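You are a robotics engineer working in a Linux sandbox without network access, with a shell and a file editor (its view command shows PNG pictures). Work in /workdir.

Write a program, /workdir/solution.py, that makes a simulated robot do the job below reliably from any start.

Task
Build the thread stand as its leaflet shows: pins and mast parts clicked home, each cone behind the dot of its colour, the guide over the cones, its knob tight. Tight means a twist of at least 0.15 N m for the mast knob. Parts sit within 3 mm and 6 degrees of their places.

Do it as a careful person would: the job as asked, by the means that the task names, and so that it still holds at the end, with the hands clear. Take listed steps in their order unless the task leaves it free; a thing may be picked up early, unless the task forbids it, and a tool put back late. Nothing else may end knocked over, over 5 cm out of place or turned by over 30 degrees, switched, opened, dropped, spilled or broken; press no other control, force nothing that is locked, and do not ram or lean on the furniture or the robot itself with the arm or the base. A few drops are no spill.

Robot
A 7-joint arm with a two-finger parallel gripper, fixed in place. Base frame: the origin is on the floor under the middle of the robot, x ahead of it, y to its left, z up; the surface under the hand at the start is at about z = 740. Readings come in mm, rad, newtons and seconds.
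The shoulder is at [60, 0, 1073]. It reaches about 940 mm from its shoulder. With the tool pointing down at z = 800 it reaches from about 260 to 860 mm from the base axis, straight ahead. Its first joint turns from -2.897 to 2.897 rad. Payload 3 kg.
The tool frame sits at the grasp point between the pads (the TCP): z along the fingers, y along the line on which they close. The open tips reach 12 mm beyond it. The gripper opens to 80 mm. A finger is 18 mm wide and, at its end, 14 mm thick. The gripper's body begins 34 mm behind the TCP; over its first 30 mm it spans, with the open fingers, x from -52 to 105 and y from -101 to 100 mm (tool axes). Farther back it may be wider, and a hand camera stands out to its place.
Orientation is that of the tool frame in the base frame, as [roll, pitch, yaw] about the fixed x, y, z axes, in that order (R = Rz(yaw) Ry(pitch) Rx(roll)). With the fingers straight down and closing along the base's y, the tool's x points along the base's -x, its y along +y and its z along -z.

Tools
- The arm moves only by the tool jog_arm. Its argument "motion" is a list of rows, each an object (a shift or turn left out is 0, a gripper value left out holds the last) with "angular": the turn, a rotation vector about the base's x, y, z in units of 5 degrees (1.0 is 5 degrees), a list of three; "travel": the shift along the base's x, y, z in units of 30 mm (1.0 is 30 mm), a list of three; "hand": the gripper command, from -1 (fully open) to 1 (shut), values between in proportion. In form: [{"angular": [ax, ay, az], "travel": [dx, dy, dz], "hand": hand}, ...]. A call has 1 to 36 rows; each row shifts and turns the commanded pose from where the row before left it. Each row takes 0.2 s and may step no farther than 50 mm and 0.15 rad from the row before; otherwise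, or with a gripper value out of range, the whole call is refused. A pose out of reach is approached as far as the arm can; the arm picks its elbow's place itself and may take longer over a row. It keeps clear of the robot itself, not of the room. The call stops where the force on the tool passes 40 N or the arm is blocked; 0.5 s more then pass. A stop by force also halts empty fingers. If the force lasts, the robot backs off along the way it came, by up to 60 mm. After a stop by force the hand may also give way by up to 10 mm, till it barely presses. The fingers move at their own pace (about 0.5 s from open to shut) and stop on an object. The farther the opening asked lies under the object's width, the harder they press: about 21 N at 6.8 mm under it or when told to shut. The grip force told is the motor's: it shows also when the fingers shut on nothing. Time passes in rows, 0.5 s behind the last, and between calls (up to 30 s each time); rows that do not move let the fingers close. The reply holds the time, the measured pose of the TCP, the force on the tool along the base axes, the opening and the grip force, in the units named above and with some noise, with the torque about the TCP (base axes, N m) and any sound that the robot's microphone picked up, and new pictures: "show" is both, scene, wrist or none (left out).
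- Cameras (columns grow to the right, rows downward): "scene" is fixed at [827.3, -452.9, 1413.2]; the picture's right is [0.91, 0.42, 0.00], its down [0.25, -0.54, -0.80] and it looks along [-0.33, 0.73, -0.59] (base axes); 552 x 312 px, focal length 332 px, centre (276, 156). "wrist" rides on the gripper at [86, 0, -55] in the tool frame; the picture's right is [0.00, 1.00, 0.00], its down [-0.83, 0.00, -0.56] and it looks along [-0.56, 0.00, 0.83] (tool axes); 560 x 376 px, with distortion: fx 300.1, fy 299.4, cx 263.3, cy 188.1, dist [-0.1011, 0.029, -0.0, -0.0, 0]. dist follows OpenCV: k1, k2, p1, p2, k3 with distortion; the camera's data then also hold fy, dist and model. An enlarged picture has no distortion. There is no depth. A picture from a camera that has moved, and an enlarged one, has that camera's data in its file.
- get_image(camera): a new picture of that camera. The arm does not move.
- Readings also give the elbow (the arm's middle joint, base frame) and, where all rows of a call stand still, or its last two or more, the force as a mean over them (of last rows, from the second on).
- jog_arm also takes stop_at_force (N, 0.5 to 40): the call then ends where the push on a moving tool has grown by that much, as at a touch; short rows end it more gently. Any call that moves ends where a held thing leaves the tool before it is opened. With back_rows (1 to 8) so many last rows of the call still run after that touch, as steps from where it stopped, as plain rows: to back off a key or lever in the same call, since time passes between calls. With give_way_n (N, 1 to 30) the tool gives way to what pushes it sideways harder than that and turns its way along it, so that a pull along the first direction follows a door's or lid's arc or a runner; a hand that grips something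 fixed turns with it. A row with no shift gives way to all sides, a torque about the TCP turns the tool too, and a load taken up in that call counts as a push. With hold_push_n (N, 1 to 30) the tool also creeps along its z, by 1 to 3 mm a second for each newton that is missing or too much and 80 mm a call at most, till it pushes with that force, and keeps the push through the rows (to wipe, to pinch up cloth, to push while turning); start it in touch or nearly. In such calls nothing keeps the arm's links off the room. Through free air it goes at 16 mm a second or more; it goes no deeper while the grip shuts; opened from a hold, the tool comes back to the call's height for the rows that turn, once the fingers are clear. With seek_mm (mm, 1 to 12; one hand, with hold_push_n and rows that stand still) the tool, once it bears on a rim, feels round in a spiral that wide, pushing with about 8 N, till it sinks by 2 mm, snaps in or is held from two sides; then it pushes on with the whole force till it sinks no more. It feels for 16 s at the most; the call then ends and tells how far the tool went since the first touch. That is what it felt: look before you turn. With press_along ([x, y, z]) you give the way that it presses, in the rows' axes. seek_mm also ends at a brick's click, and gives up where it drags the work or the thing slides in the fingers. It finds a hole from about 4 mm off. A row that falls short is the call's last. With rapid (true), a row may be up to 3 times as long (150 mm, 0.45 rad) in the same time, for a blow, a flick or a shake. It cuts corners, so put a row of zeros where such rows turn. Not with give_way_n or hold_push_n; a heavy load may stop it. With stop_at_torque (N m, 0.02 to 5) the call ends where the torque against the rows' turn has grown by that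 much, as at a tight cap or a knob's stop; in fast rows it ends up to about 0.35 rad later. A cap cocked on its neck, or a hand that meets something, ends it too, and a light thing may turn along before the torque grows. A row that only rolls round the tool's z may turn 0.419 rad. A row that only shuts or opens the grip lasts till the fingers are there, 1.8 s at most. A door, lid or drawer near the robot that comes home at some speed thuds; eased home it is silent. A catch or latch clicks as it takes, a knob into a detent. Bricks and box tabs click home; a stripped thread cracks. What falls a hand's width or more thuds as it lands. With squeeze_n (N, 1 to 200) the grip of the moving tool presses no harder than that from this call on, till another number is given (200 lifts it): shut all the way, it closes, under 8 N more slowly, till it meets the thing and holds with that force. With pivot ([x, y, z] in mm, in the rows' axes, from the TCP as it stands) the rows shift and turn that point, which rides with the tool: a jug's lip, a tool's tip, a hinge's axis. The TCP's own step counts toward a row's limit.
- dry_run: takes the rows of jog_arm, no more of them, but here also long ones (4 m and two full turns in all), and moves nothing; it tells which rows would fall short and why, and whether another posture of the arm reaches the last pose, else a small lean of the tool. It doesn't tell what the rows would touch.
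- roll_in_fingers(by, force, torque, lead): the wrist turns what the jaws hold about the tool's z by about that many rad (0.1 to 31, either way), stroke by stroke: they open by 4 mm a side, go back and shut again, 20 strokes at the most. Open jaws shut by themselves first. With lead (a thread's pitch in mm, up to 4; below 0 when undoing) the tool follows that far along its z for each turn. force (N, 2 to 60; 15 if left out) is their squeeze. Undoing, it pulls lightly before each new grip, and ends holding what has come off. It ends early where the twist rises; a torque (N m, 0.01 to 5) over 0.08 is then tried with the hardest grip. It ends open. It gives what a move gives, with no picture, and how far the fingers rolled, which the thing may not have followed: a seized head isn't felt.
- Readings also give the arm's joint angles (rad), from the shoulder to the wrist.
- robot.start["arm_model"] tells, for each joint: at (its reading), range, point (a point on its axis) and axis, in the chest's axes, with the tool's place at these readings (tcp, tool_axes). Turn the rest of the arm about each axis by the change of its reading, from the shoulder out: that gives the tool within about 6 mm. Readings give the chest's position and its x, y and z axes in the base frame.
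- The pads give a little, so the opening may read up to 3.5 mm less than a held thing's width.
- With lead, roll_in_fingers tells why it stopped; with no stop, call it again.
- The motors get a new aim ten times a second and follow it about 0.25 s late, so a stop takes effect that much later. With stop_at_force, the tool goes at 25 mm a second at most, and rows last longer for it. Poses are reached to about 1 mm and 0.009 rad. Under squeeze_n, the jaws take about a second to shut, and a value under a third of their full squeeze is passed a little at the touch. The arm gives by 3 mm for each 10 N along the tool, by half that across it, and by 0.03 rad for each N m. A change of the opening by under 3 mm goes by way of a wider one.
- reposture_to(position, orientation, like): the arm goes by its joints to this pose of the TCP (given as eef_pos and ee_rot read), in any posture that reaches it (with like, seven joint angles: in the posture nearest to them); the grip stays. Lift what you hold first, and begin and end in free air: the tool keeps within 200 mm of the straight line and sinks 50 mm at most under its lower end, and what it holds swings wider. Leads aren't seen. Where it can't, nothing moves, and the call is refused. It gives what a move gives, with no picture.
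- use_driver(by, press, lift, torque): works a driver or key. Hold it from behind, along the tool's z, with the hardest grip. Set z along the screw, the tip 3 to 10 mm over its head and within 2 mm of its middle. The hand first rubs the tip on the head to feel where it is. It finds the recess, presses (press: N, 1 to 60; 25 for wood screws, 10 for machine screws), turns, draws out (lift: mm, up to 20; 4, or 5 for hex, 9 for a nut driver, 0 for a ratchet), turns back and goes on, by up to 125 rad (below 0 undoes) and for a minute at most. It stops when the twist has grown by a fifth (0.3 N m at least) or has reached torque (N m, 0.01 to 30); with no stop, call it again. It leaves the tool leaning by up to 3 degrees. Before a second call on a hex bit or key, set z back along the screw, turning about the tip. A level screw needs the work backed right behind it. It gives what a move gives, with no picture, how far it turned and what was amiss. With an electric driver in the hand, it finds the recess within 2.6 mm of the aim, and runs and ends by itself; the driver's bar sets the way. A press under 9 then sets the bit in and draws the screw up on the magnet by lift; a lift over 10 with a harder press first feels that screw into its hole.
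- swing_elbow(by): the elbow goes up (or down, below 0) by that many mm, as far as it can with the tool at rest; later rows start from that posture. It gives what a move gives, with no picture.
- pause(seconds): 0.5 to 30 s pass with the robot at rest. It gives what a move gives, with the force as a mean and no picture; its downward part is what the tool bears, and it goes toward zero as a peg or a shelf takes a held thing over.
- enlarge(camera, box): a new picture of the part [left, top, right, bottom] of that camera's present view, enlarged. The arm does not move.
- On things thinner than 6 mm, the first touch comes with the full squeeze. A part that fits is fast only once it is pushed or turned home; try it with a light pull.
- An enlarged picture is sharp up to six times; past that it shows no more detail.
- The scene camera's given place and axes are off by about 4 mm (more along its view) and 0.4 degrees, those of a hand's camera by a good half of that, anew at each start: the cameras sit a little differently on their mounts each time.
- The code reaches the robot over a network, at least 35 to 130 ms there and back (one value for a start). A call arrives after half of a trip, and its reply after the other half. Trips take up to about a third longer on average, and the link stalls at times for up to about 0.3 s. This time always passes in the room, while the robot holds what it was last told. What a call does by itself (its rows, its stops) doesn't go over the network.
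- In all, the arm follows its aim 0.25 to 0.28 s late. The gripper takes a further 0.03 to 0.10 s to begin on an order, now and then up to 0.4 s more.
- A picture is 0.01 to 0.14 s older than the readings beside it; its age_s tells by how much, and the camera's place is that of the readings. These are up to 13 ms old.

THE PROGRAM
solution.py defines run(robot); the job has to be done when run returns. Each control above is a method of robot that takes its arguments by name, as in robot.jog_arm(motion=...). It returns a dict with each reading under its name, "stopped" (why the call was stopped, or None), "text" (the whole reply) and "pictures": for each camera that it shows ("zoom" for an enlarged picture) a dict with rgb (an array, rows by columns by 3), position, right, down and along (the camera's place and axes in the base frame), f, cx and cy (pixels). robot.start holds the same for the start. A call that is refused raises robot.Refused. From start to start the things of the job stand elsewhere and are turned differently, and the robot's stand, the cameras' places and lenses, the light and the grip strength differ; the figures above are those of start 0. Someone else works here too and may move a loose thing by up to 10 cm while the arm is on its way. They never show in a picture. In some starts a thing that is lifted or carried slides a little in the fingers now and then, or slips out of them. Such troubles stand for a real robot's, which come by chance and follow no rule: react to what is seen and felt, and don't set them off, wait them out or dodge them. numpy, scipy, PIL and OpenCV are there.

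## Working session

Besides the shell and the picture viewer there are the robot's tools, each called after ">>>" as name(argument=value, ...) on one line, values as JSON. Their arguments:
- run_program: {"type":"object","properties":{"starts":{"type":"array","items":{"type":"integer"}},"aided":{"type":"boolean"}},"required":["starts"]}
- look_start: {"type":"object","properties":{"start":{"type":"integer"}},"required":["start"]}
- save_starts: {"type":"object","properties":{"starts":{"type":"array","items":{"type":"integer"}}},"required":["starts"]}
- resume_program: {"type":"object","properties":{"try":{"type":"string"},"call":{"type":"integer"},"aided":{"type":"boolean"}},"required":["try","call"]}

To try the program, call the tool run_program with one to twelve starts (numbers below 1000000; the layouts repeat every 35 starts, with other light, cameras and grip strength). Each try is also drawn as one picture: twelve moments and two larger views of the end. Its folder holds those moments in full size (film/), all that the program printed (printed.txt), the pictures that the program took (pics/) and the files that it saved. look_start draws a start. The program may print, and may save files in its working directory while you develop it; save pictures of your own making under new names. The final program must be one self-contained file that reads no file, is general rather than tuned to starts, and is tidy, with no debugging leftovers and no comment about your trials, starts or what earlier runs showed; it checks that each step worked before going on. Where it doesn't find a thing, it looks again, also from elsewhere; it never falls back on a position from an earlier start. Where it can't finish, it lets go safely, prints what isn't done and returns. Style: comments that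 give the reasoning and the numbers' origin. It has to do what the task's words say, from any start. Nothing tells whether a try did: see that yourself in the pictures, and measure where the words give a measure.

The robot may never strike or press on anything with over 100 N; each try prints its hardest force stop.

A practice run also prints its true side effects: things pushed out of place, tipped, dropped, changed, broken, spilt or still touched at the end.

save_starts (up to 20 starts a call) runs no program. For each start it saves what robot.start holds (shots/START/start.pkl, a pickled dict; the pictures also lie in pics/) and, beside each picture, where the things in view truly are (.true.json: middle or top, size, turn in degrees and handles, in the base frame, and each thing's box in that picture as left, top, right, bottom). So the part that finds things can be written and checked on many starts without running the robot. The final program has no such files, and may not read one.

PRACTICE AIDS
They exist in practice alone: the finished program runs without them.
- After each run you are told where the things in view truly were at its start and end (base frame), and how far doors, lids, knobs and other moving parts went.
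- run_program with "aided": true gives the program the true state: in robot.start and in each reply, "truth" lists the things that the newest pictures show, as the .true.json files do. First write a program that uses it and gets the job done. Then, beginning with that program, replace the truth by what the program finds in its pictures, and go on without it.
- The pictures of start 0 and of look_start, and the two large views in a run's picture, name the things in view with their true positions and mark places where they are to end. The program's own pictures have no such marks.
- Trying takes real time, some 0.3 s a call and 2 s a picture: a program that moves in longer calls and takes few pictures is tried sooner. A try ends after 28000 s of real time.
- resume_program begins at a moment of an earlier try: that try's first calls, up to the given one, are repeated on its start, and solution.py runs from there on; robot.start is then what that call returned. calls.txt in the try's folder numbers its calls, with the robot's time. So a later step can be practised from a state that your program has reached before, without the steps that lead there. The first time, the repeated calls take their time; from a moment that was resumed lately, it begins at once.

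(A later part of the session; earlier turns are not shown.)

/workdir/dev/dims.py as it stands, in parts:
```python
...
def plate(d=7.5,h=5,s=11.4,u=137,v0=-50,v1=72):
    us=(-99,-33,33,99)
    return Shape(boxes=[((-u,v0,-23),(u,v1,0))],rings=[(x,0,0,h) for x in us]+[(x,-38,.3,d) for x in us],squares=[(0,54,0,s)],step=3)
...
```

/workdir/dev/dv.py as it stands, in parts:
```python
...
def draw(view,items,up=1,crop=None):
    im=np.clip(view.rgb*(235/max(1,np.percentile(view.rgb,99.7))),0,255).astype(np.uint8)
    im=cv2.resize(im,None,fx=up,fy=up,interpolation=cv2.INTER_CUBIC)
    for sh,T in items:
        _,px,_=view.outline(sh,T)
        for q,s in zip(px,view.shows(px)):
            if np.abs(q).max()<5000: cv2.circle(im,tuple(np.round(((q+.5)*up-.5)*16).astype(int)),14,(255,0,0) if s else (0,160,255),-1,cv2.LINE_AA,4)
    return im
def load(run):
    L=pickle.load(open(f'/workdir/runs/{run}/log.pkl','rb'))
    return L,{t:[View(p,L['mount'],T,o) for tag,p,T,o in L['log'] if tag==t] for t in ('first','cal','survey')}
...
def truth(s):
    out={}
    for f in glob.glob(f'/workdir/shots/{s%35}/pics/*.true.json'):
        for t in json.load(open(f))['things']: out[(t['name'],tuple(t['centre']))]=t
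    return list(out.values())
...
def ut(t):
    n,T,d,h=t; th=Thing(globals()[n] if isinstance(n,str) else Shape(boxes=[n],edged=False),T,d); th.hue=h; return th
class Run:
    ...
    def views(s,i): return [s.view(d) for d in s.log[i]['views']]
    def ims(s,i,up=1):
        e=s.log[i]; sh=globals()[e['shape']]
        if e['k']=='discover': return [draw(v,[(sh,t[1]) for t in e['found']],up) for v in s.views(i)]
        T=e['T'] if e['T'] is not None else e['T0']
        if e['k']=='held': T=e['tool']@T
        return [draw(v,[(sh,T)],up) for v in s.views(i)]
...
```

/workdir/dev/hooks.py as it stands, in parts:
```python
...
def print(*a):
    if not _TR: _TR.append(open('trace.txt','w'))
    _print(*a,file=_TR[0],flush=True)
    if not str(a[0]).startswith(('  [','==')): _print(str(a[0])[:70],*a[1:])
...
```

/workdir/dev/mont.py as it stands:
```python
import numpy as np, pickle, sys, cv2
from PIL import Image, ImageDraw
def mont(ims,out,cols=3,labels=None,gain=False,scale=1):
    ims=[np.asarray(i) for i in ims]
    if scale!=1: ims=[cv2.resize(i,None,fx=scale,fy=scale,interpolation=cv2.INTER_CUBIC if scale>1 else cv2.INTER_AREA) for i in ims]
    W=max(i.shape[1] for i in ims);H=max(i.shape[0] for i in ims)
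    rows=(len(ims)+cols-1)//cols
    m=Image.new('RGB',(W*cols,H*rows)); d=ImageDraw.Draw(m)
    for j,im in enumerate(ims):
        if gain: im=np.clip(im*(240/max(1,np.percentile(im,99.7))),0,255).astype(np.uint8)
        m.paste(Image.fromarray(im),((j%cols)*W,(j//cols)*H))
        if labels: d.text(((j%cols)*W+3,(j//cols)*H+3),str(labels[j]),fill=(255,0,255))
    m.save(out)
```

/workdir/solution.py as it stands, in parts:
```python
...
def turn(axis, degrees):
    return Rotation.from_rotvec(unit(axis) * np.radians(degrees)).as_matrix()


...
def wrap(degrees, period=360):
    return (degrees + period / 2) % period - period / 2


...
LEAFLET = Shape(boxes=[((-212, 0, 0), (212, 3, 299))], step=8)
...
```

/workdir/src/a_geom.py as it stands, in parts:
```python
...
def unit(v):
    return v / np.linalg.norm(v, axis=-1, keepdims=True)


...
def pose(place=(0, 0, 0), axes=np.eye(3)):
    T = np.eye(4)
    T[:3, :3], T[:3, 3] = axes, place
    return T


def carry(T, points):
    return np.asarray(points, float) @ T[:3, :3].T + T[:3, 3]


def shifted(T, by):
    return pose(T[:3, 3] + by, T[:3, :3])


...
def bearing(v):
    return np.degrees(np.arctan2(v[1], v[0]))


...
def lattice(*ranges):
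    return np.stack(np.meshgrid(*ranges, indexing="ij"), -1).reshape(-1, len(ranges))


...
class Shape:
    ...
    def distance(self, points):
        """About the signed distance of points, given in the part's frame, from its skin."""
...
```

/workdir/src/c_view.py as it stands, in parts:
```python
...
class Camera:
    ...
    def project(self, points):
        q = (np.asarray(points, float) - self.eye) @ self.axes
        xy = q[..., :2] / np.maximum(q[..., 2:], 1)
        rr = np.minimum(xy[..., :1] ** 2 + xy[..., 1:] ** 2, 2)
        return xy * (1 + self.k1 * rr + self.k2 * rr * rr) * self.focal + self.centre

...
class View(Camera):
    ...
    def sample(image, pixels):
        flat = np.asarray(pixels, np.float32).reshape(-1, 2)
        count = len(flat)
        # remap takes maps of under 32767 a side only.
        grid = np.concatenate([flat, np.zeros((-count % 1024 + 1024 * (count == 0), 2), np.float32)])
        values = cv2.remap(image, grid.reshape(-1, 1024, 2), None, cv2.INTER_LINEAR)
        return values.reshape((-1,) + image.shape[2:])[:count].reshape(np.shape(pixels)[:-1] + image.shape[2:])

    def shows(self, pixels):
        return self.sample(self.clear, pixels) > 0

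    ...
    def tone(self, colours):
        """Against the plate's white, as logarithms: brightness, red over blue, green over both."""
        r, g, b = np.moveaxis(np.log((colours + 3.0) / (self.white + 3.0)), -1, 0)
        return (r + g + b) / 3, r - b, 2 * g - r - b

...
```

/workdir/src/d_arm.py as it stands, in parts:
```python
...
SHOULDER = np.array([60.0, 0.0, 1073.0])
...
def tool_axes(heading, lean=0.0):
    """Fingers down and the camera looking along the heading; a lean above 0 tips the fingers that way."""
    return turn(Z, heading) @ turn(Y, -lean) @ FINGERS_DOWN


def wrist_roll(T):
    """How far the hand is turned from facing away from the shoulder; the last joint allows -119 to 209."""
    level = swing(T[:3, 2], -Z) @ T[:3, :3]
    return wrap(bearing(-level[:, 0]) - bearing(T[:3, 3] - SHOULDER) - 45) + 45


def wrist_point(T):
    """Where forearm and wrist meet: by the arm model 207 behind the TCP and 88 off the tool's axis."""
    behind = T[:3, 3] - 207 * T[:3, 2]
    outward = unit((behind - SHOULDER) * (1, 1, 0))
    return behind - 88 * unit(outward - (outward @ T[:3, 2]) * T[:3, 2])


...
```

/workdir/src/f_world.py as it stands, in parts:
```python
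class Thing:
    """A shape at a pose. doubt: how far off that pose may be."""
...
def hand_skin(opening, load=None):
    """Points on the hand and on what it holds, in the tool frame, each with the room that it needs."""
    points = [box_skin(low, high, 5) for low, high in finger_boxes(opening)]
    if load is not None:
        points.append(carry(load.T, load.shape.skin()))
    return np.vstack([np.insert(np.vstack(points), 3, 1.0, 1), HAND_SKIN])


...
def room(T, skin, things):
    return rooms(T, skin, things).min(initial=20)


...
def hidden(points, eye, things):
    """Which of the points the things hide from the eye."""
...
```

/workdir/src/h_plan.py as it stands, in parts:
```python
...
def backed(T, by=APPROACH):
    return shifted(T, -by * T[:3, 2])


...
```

View /workdir/pics/a.png

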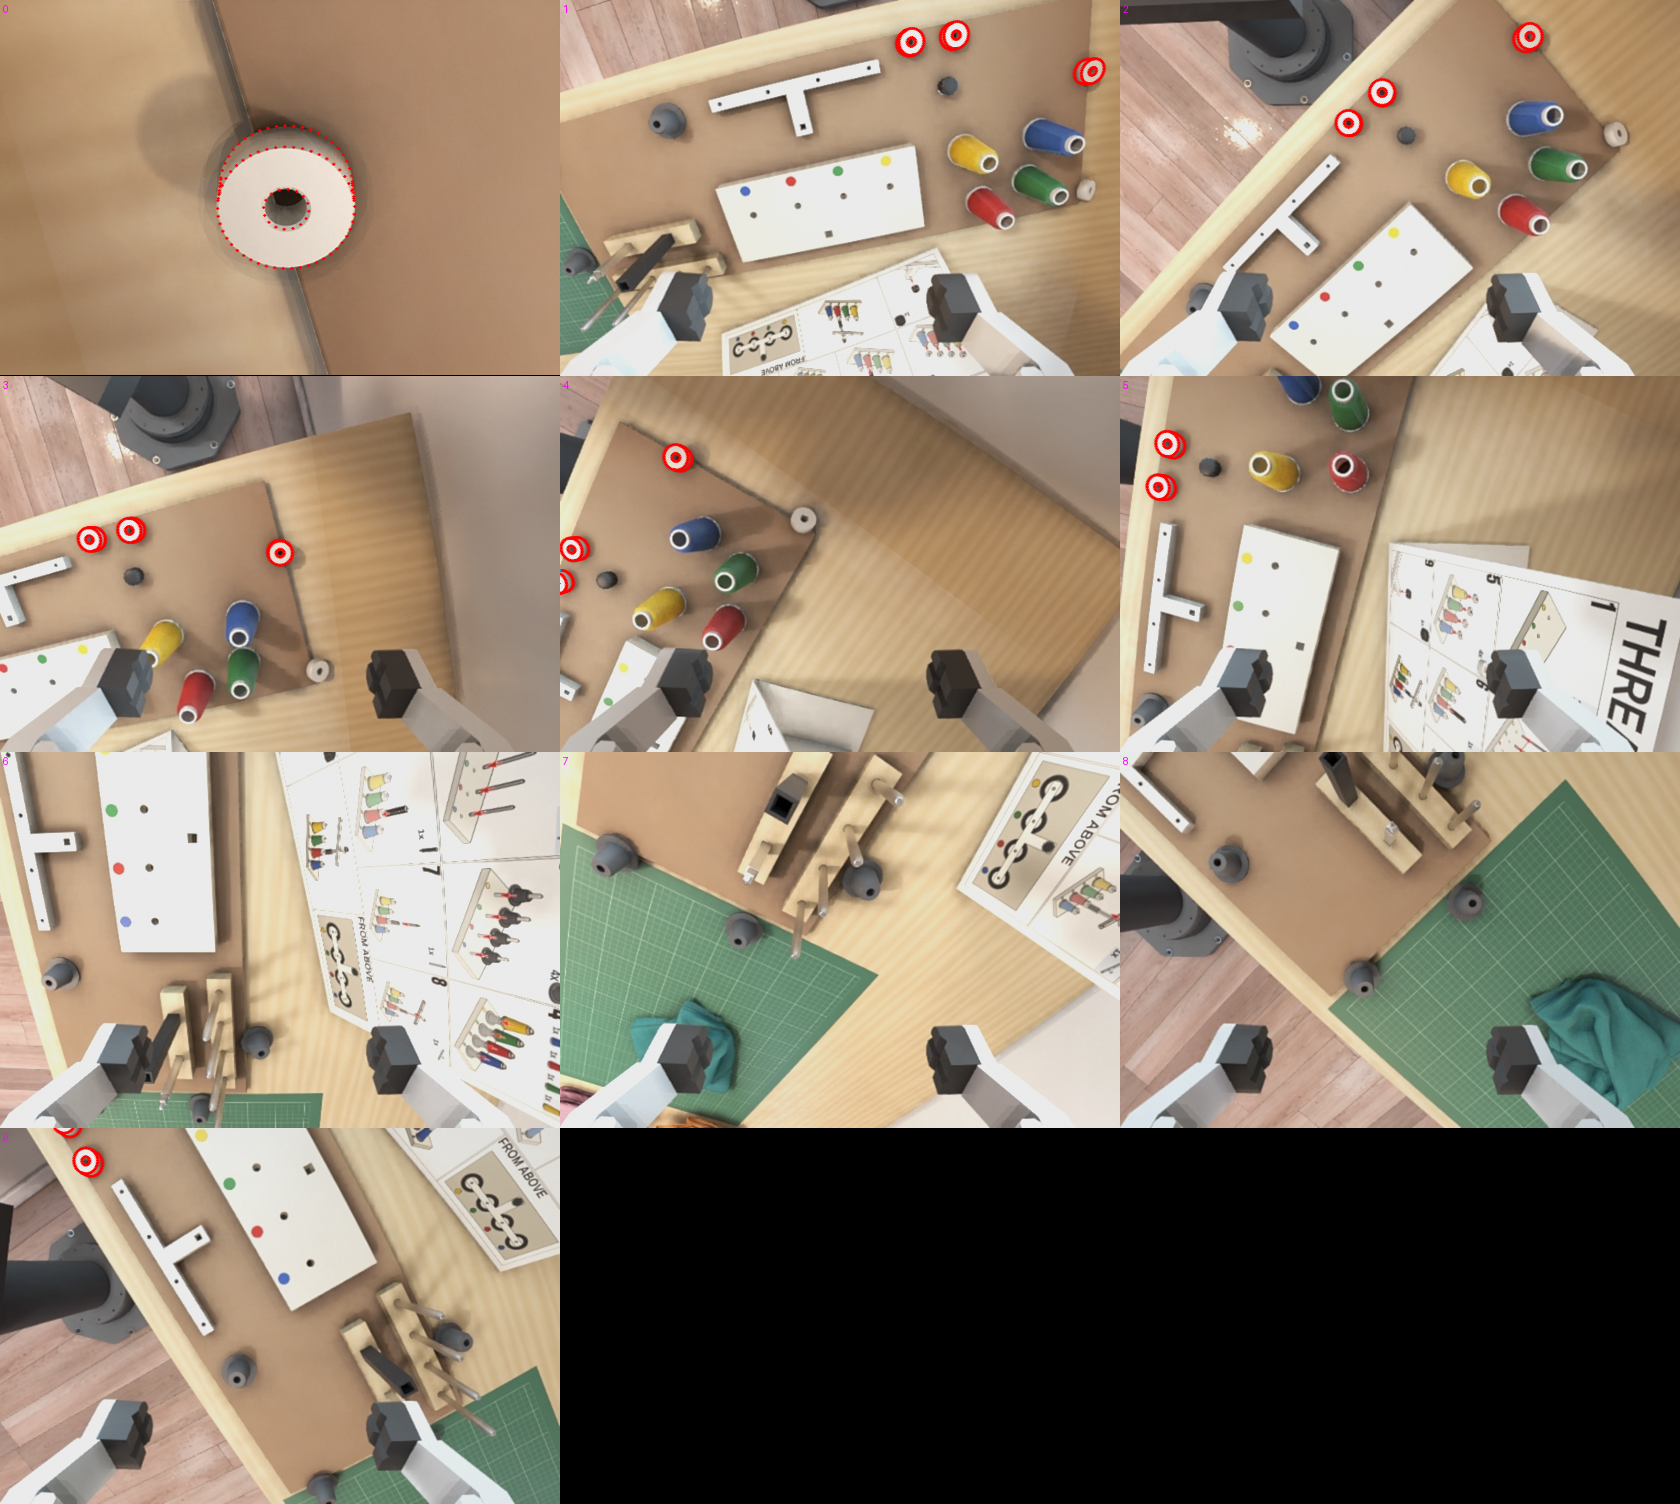

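```bash
cd /workdir; export OMP_NUM_THREADS=1; python3 - <<'EOF'
exec(open('/workdir/dev/dv.py').read())
for name in ['015_start9','015_start2','015_start4','014_start1','014_start3','014_start5','014_start6','014_start7']:
    R=Run(name); last={}
    print(name,'plate yaw %.1f'%bearing(R.plate[:3,0]))
    for n,tr in R.truth:
        for t in tr:
            if any(k in t['name'] for k in ('guide','mast')):
                key=(tuple(np.round(t['centre'])),t.get('turn',t.get('yaw')),t['tilt'])
                if last.get(t['name'])!=key and t['centre'][2]>815 and np.linalg.norm(np.array(t['centre'][:2])-carry(R.plate,(0,40,0))[:2])<30:
                    print('  ',n,t['name'],t['centre'],{k:v for k,v in t.items() if k not in('name','centre','box','size','handles','px','top')})
                last[t['name']]=key
EOF
ls runs/015_start9; ls runs/015_start9/film | tail -3; tail -c 1500 runs/015_start9/printed.txt
```

```text
015_start9 plate yaw -45.0
   729 thread guide [473.0, 295.0, 1019.0] {'yaw': -45.0, 'tilt': 1, 'foot_top_z': [1011.0, 1027.0]}
   733 thread guide [474.0, 293.0, 994.0] {'yaw': -45.0, 'tilt': 0, 'foot_top_z': [987.0, 1002.0]}
   749 thread guide [474.0, 295.0, 969.0] {'yaw': -45.0, 'tilt': 4, 'foot_top_z': [959.0, 978.0]}
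015_start2 plate yaw -45.0
   809 thread guide [510.0, 471.0, 1019.0] {'yaw': -45.0, 'tilt': 1, 'foot_top_z': [1011.0, 1027.0]}
   813 thread guide [510.0, 471.0, 996.0] {'yaw': -45.0, 'tilt': 0, 'foot_top_z': [989.0, 1004.0]}
   829 thread guide [509.0, 471.0, 969.0] {'yaw': -46.0, 'tilt': 5, 'foot_top_z': [955.0, 983.0]}
   882 thread guide [509.0, 471.0, 969.0] {'yaw': -45.0, 'tilt': 5, 'foot_top_z': [955.0, 983.0]}
015_start4 plate yaw -45.0
   719 thread guide [509.0, 258.0, 1018.0] {'yaw': -45.0, 'tilt': 4, 'foot_top_z': [1008.0, 1028.0]}
   725 thread guide [509.0, 258.0, 999.0] {'yaw': -45.0, 'tilt': 4, 'foot_top_z': [989.0, 1008.0]}
   734 thread guide [509.0, 259.0, 969.0] {'yaw': -44.0, 'tilt': 4, 'foot_top_z': [959.0, 978.0]}
   752 thread guide [510.0, 259.0, 969.0] {'yaw': -45.0, 'tilt': 4, 'foot_top_z': [959.0, 979.0]}
014_start1 plate yaw -45.0
   719 thread guide [545.0, 293.0, 1014.0] {'yaw': -45.0, 'tilt': 0, 'foot_top_z': [1007.0, 1022.0]}
   723 thread guide [545.0, 293.0, 996.0] {'yaw': -45.0, 'tilt': 0, 'foot_top_z': [988.0, 1003.0]}
   739 thread guide [545.0, 294.0, 969.0] {'yaw': -44.0, 'tilt': 4, 'foot_top_z': [959.0, 978.0]}
   781 thread guide [545.0, 295.0, 970.0] {'yaw': -45.0, 'tilt': 0, 'foot_top_z': [963.0, 977.0]}
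014_start3 plate yaw -44.9
   630 black mast [528.0, 418.0, 866.0] {'yaw': -45.0, 'tilt': 1, 'foot_top_z': [799.0, 933.0]}
   634 black mast [529.0, 419.0, 846.0] {'yaw': -45.0, 'tilt': 1, 'foot_top_z': [779.0, 914.0]}
   650 black mast [528.0, 418.0, 866.0] {'yaw': -46.0, 'tilt': 0, 'foot_top_z': [799.0, 933.0]}
   656 black mast [528.0, 419.0, 845.0] {'yaw': -46.0, 'tilt': 0, 'foot_top_z': [778.0, 912.0]}
   668 black mast [528.0, 419.0, 821.0] {'yaw': -46.0, 'tilt': 0, 'foot_top_z': [754.0, 888.0]}
   733 thread guide [510.0, 400.0, 1014.0] {'yaw': -45.0, 'tilt': 0, 'foot_top_z': [1007.0, 1022.0]}
   737 thread guide [510.0, 401.0, 995.0] {'yaw': -45.0, 'tilt': 0, 'foot_top_z': [988.0, 1003.0]}
   748 thread guide [509.0, 401.0, 969.0] {'yaw': -45.0, 'tilt': 4, 'foot_top_z': [959.0, 978.0]}
   795 thread guide [509.0, 401.0, 970.0] {'yaw': -47.0, 'tilt': 0, 'foot_top_z': [963.0, 977.0]}
014_start5 plate yaw -44.9
   674 thread guide [509.0, 259.0, 1015.0] {'yaw': -45.0, 'tilt': 0, 'foot_top_z': [1007.0, 1022.0]}
   678 thread guide [509.0, 259.0, 995.0] {'yaw': -45.0, 'tilt': 0, 'foot_top_z': [988.0, 1002.0]}
   687 thread guide [509.0, 259.0, 969.0] {'yaw': -45.0, 'tilt': 4, 'foot_top_z': [957.0, 981.0]}
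   727 thread guide [509.0, 260.0, 970.0] {'yaw': -47.0, 'tilt': 0, 'foot_top_z': [963.0, 977.0]}
014_start6 plate yaw -45.0
   619 thread guide [473.0, 364.0, 1014.0] {'yaw': -45.0, 'tilt': 0, 'foot_top_z': [1007.0, 1021.0]}
   623 thread guide [474.0, 365.0, 996.0] {'yaw': -45.0, 'tilt': 0, 'foot_top_z': [989.0, 1003.0]}
   639 thread guide [474.0, 365.0, 969.0] {'yaw': -45.0, 'tilt': 4, 'foot_top_z': [958.0, 979.0]}
   681 thread guide [474.0, 366.0, 970.0] {'yaw': -47.0, 'tilt': 0, 'foot_top_z': [963.0, 977.0]}
014_start7 plate yaw -45.0
   738 thread guide [510.0, 400.0, 1013.0] {'yaw': -45.0, 'tilt': 0, 'foot_top_z': [1006.0, 1020.0]}
   742 thread guide [510.0, 401.0, 995.0] {'yaw': -45.0, 'tilt': 0, 'foot_top_z': [988.0, 1002.0]}
   755 thread guide [510.0, 400.0, 969.0] {'yaw': -44.0, 'tilt': 4, 'foot_top_z': [959.0, 978.0]}
   797 thread guide [509.0, 401.0, 970.0] {'yaw': -46.0, 'tilt': 0, 'foot_top_z': [963.0, 977.0]}
calls.txt
film
film.png
log.pkl
pics
printed.txt
solution.py
trace.txt
09_903s.png
10_1058s.png
11_1227s.png
pin: it stands on the rim
cone holder: stopped in row 13: the held thing left the tool; the comm
The thread stand is built.
```

View /workdir/runs/015_start9/film.png

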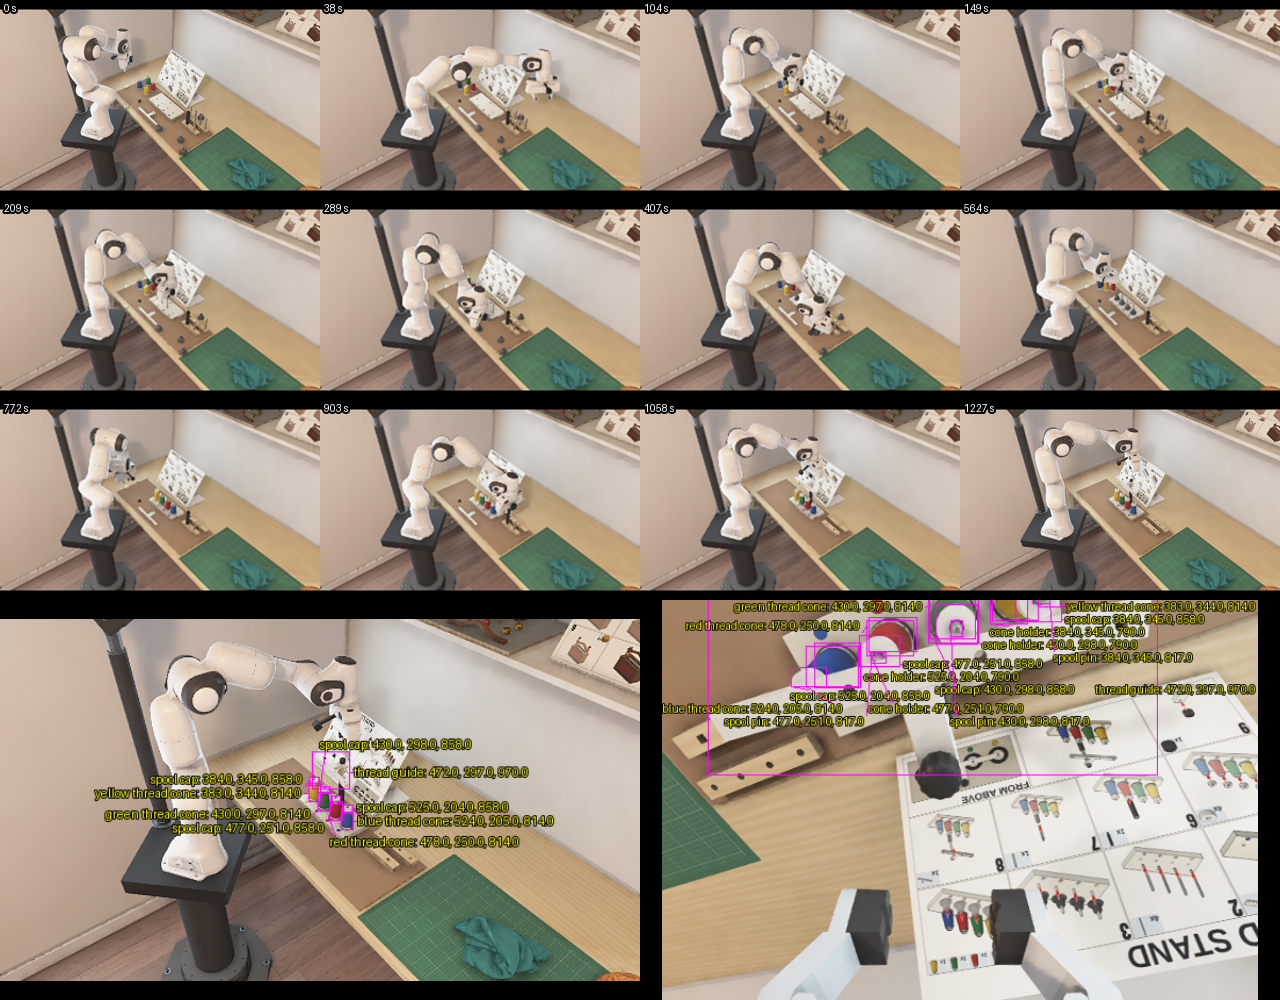

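```bash
cd /workdir; grep -n -A14 "def screw_on" runs/014_start1/solution.py | head -30; export OMP_NUM_THREADS=1; cat > /tmp/lf.py <<'EOF'
exec(open('/workdir/dev/dv.py').read())
for f in sorted(glob.glob('/workdir/runs/01[345]_start*/log.pkl')):
    name=f.split('/')[-2]; s=int(name.split('start')[1])
    try: R=Run(name)
    except Exception as e: continue
    L=[ut(t) for t in R.things if not isinstance(t[0],str) and abs(t[0][0][0]+212)<1]
    tr=[t for t in truth(s) if 'leaflet' in t['name']]+[t for n,x in getattr(R,'truth',[]) for t in x if 'leaflet' in t['name']]
    if L and tr:
        T=L[0].T; m=carry(T,LEAFLET.middle); t=tr[0]
        print(name,((np.array(t['centre'])-m)@turn(Z,t['yaw'])).round(1),'%.1f'%wrap(t['yaw']-bearing(T[:3,0])),t['size'])
EOF
python3 /tmp/lf.py; python3 -c "
import pickle,numpy as np
s=pickle.load(open('/workdir/shots/0/start.pkl','rb')); m=s['arm_model']; print(m)"
```

```text
1376:    def screw_on(self, seat):
1377-        """Set the knob on its stud and turn it until the twist is well over the 0.15 N m asked for."""
1378-        arm = self.arm
1379-        self.line_up(seat, [25, 6])
1380-        arm.press(4)
1381-        if abs(self.above(seat) - seat.depth) > 3.5:
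1382-            raise Trouble("it missed its stud")
1383-        self.bench.load = None
1384-        for _ in range(8):
1385-            # The stud is 5 thick, an M5 with a pitch of 0.8.
1386-            reply = arm.note(arm.robot.roll_in_fingers(by=31, force=20, torque=0.25, lead=0.8))
1387-            if "torque asked for" in (reply["stopped"] or ""):
1388-                return
1389-            if reply["stopped"]:
1390-                raise Trouble(reply["stopped"])
{'at': [0.04014, -0.36914, 0.00716, 2.43613, 0.00279, 1.0746, 0.04538], 'range': [[-2.86234, 2.86234], [-1.72788, 1.72788], [-2.86234, 2.86234], [0.10472, 3.03687], [-2.86234, 2.86234], [-0.57596, 3.12414], [-3.64774, 2.07694]], 'point': [[60.0, 0.0, 0.0], [60.0, 0.0, 0.0], [-53.9, -4.6, 294.7], [22.9, -0.9, 324.5], [399.5, 16.4, 214.2], [399.5, 16.4, 214.2], [487.4, 20.4, 107.2]], 'axis': [[0.0, 0.0, 1.0], [-0.0401, 0.9992, 0.0], [-0.3605, -0.0145, 0.9326], [-0.0467, 0.9989, -0.0026], [0.8785, 0.0399, -0.4761], [-0.0454, 0.999, 0.0], [-0.0001, 0.0, -1.0]], 'slides': [False, False, False, False, False, False, False], 'tcp': [487.4, 20.4, 7.2], 'tool_axes': [[-1.0, 0.0, 0.0001], [0.0, 1.0, 0.0], [-0.0001, 0.0, -1.0]]}
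```

```bash
cd /workdir; export OMP_NUM_THREADS=1; python3 - <<'EOF'
import json,glob
for f in sorted(glob.glob('/workdir/shots/*/pics/*.true.json'))[:60]:
    for t in json.load(open(f))['things']:
        if 'leaflet' in t['name'] or 'leaf' in t['name']: print(f,t)
EOF
python3 - <<'EOF'
exec(open('/workdir/dev/dv.py').read())
R=Run('015_start4')
L=[ut(t) for t in R.things if not isinstance(t[0],str) and abs(t[0][0][0]+212)<1][0]
print(carry(L.T,LEAFLET.middle),bearing(L.T[:3,0]),(np.array([619,502,873])-carry(L.T,LEAFLET.middle))@turn(Z,-44))
ims=[]
for name in ('015_start0','015_start11','015_start8'):
    R=Run(name); L=[ut(t) for t in R.things if not isinstance(t[0],str) and abs(t[0][0][0]+212)<1][0]
    vs=R.views(3)
    for k in (3,5,6): ims.append(draw(vs[k],[(LEAFLET,L.T)]))
mont(ims,'/workdir/pics/a.png',3,[str(i) for i in range(len(ims))])
EOF
```

```text
[605.65 485.32 871.79] -43.50665610794994 [-1.98 21.27  1.21]
```

View /workdir/pics/a.png

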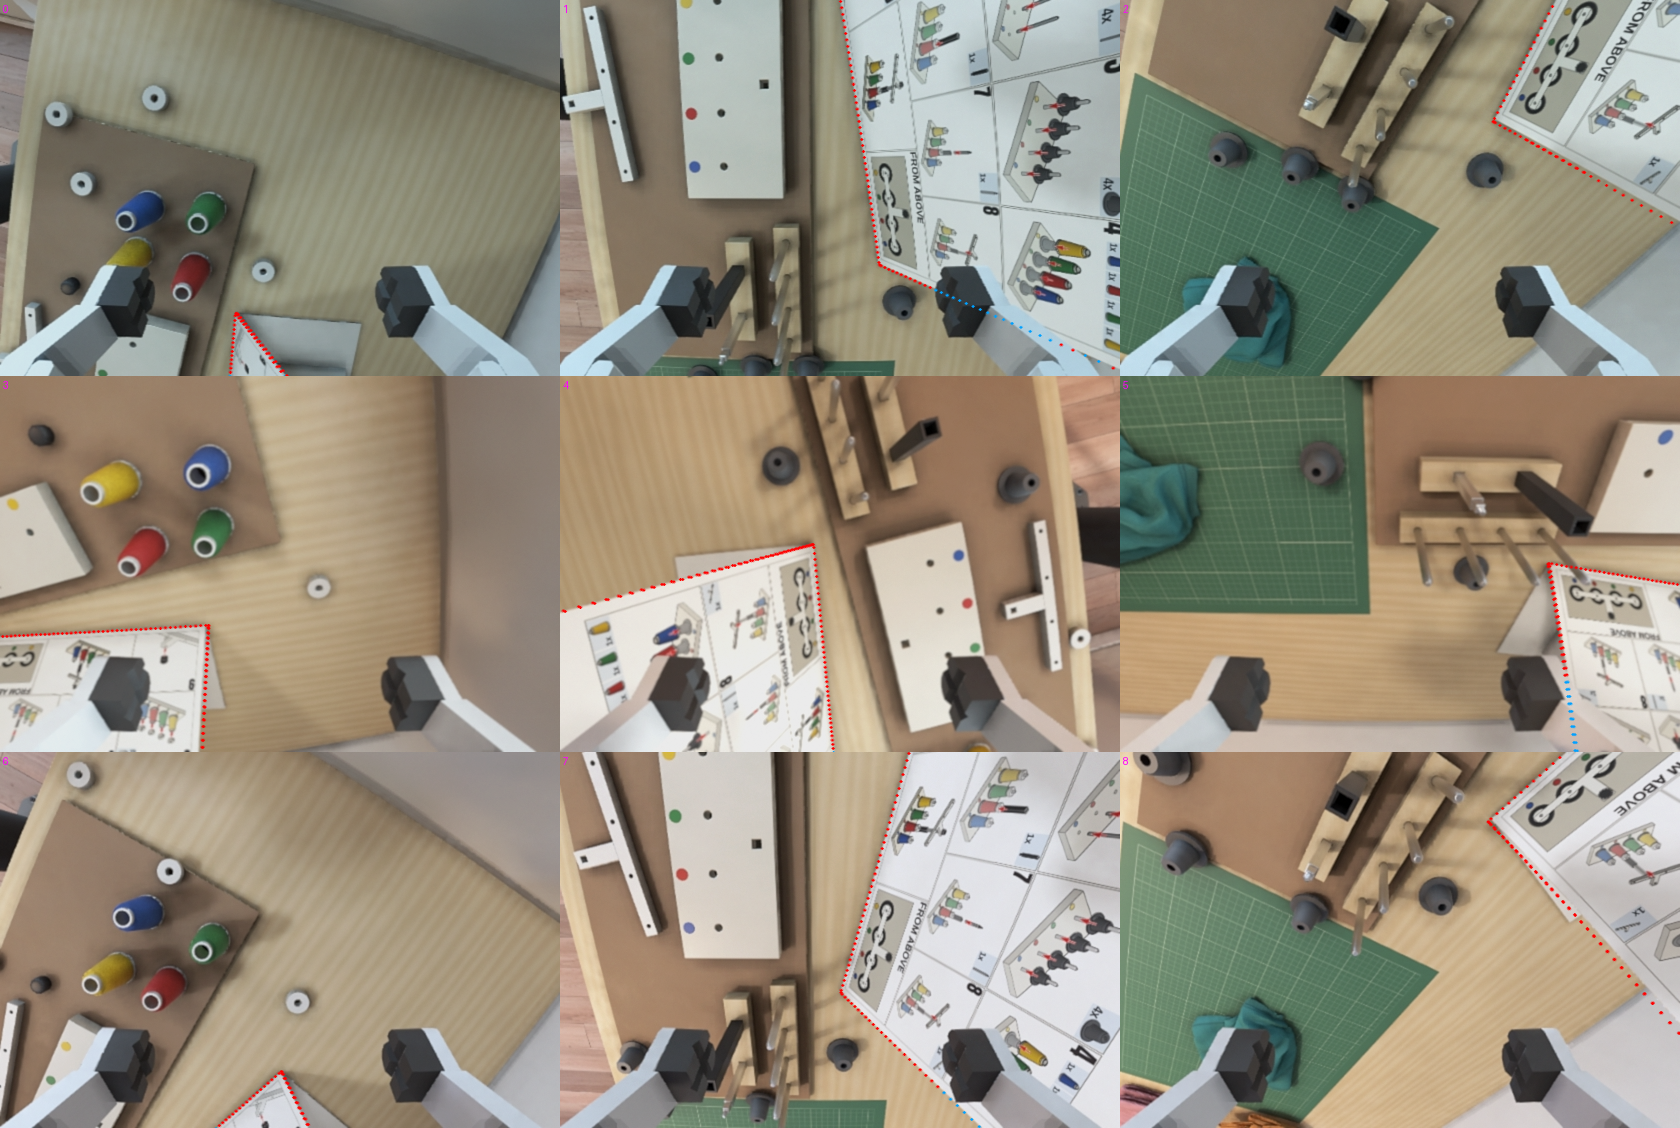

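```bash
cd /workdir; cat > /tmp/p2.py <<'EOF'
exec(open('/workdir/dev/dv.py').read())
def forearm(T):
    w=wrist_point(T); d=np.linalg.norm(SHOULDER-w); way=(SHOULDER-w)/d
    across=unit(np.cross(way,Z))
    up=turn(across,np.degrees(np.arccos(min(1,(d*d+393**2-327**2)/(2*393*d)))))@way
    return w+lattice((0,50,100,150),(-50,0,50))@np.array([up,across])
def arm_room(T,things):
    p=forearm(T); return min(t.distance(p).min()-t.doubt for t in things)-55
@functools.lru_cache(None)
def skin_(o): return hand_skin(o)
def study(name,i):
    R=Run(name); e=R.log[i]; th=ut(e['thing']); floors=[ut(t) for t in e['floors']]; others=[ut(t) for t in e['others']]
    for t in others:
        if t.doubt==8: t.doubt=3
    others=[t for t in others if np.linalg.norm(t.middle-th.middle)<400]
    part=th.shape; exact=[Thing(part,th.T)]+floors; res=[]; t0=time.time(); n=0
    for spin,pitch,side,(h,pz) in itertools.product(range(0,360,15),range(-50,51,5),range(-25,26,5),((16,6),(27,7))):
        Rm=th.T[:3,:3]@turn(Z,spin)@turn(X,side)@tool_axes(0,pitch)
        T0=pose(carry(th.T,Z*h)-pz*Rm[:,2],Rm)
        for off in (0,-10,10,-20,20):
            T=shifted(T0,off*unit(Rm[:,1]*(1,1,0)))
            d=np.linalg.norm(wrist_point(shifted(T,0*Z))-SHOULDER)
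            if d>714 or abs(wrist_roll(T)-45)>158: continue
            n+=1
            sk=skin_(min(80,part.width+14+2*abs(off)))
            r=room(T,sk,others)
            if r<-3: continue
            r0=room(T,sk,exact)
            if r0<0: continue
            way=[backed(T,by) for by in (15,35,55)]+[shifted(T,Z*up) for up in (20,40)]
            r=min([r]+[room(U,sk,others) for U in way]); ra=min(arm_room(U,others) for U in [T]+way)
            res.append((min(r,ra),r,ra,spin,pitch,side,h,off,round(wrist_roll(T)),round(d)))
    print(name,n,'%.0fs'%(time.time()-t0))
    for label,f in (('plain',lambda x:x[5]==0 and x[7]==0 and x[6]==16),('high',lambda x:x[5]==0 and x[7]==0),('side10',lambda x:abs(x[5])<=10 and x[7]==0),('side15',lambda x:abs(x[5])<=15 and x[7]==0),('side',lambda x:x[7]==0),('off',lambda x:x[5]==0),('off+side10',lambda x:abs(x[5])<=10),('all',lambda x:True),('all d<708',lambda x:x[9]<708)):
        print('  ',label,np.round(max(filter(f,res),default=[np.nan]),1))
for a in sys.argv[1:]:
    n,i=a.split(':'); study(n,int(i))
EOF
export OMP_NUM_THREADS=1; (python3 /tmp/p2.py 015_start11:120 > /tmp/o1 & python3 /tmp/p2.py 015_start0:124 015_start8:128 > /tmp/o2; wait); cat /tmp/o1 /tmp/o2
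```

```text
015_start11 14934 18s
   plain [ -3.   -3.    0.9  90.   15.    0.   16.    0.   34.  712. ]
   high [ -0.1  -0.1  12.8  90.   15.    0.   27.    0.   34.  709. ]
   side10 [ 11.3  11.3  17.8 105.    5.  -10.   27.    0.   50.  713. ]
   side15 [ 11.3  11.3  17.8 105.    5.  -10.   27.    0.   50.  713. ]
   side [ 11.3  11.3  17.8 105.    5.  -10.   27.    0.   50.  713. ]
   off [  9.8  15.3   9.8 255.  -15.    0.   27.   20.  200.  711. ]
   off+side10 [ 11.3  11.3  17.8 105.    5.  -10.   27.    0.   50.  713. ]
   all [ 11.3  11.3  17.8 105.    5.  -10.   27.    0.   50.  713. ]
   all d<708 [  8.4  10.4   8.4 240.  -15.   -5.   27.   10.  184.  704. ]
015_start0 4865 6s
   plain [nan]
   high [-23.   1. -23.  90.  35.   0.  27.   0.  27. 712.]
   side10 [-23.   1. -23.  90.  35.   0.  27.   0.  27. 712.]
   side15 [-21.8   3.4 -21.8 105.   30.  -15.   27.    0.   46.  710. ]
   side [-12.3  -2.7 -12.3 120.   15.  -25.   27.    0.   60.  713. ]
   off [-23.   1. -23.  90.  35.   0.  27.   0.  27. 712.]
   off+side10 [-23.   1. -23.  90.  35.   0.  27.   0.  27. 712.]
   all [  7.8   7.8  11.2 150.    5.  -20.   27.   20.   87.  712. ]
   all d<708 [  1.6  10.1   1.6 135.   15.  -20.   27.   20.   74.  706. ]
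015_start8 9534 11s
   plain [nan]
   high [-16.2  -1.4 -16.2 210.  -25.    0.   27.    0.  200.  705. ]
   side10 [-13.    2.9 -13.  210.  -25.   -5.   27.    0.  199.  710. ]
   side15 [ -6.2  -3.5  -6.2  45.   15.  -15.   27.    0.   37.  710. ]
   side [ -6.2  -3.5  -6.2  45.   15.  -15.   27.    0.   37.  710. ]
   off [ -4.9  -0.7  -4.9 180.  -20.    0.   27.   20.  172.  709. ]
   off+side10 [  4.5   4.5  11.9  60.   10.  -10.   27.   20.   50.  712. ]
   all [  5.5   5.5  10.2  75.    0.  -15.   27.   20.   65.  711. ]
   all d<708 [ -2.   -2.    5.1  75.   15.  -10.   27.   20.   66.  707. ]
```

```bash
cd /workdir; cat > /tmp/c1.py <<'EOF'
exec(open('/workdir/dev/dv.py').read())
ims=[];lab=[]
for f in sorted(glob.glob('/workdir/runs/01[345]_start*/log.pkl')):
    name=f.split('/')[-2]; s=int(name.split('start')[1])
    if name in ('013_start7',): pass
    try: R=Run(name)
    except Exception as e: continue
    d=[i for i,e in enumerate(R.log) if e['k']=='discover' and e['shape']=='CAP']
    if not d or str(s) in lab: continue
    vs=R.views(d[0]); e=R.log[d[0]]
    caps=[carry(t[1],(0,0,12)) for t in e['found']]
    for t in truth(s):
        if 'cap' in t['name'] and all(np.linalg.norm(np.array(t['centre'])-c)>15 for c in caps): caps.append(np.array(t['centre'])+6*Z)
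    if s==12: caps.append(np.array([331,656,758.]))
    known=[ut(t) for t in e['known']]
    im=np.full((300,400,3),255,np.uint8)
    P=lambda l,r:(int(350+l*250),int(230-r*220))
    g=carry(R.frame,lattice(np.arange(-520,560,12.),np.arange(-205,120,12.),[-25]))
    g=g[np.min([t.distance(g) for t in known[2:]],0)>25]; g=g[np.min([np.linalg.norm(g-c,axis=1) for c in caps],0)>35]
    for v in vs:
        b=cv2.GaussianBlur(v.rgb.astype(np.float32),(0,0),0.8)
        px=v.project(g); px=px[v.shows(px)&~hidden(g,v.eye,known[2:])]
        for l,r,gr in zip(*v.tone(v.sample(b,px))):
            if abs(gr)<0.2: cv2.circle(im,P(l,r),0,(160,160,160),-1)
    for v in vs:
        b=cv2.GaussianBlur(v.rgb.astype(np.float32),(0,0),0.8)
        for c in caps:
            ring=c+10.5*np.array([(np.cos(a),np.sin(a),0) for a in np.arange(0,6.2,.5)])
            px=v.project(ring)
            if v.shows(px).all() and not hidden(ring,v.eye,known[2:]).any():
                l,r,gr=np.median(v.tone(v.sample(b,px)),1); cv2.circle(im,P(l,r),2,(255,0,0),-1)
    cv2.polylines(im,[np.array([P(-.5,-.3),P(-.5,.11),P(.2,.11)])],False,(0,0,255)); cv2.polylines(im,[np.array([P(-.9,-.3),P(-.9,.3),P(-.5,.3),P(0,.11),P(.2,.11)])],False,(0,160,0))
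    cv2.putText(im,str(vs[0].white.round()),(10,290),0,.5,(0,0,0))
    ims.append(im); lab.append(str(s))
mont(ims,'/workdir/pics/a.png',4,lab)
EOF
export OMP_NUM_THREADS=1; python3 /tmp/c1.py
```

```text
Traceback (most recent call last):
  File "/tmp/c1.py", line 18, in <module>
    g=carry(R.frame,lattice(np.arange(-520,560,12.),np.arange(-205,120,12.),[-25]))
            ^^^^^^^
AttributeError: 'Run' object has no attribute 'frame'
```

View /workdir/pics/a.png

```text
The path /workdir/pics/a.png does not exist. Please provide a valid path.
```

```bash
cd /workdir; export OMP_NUM_THREADS=1; sed -i 's/R.frame/R.plate/' /tmp/c1.py; python3 /tmp/c1.py
```

```text
(no output)
```

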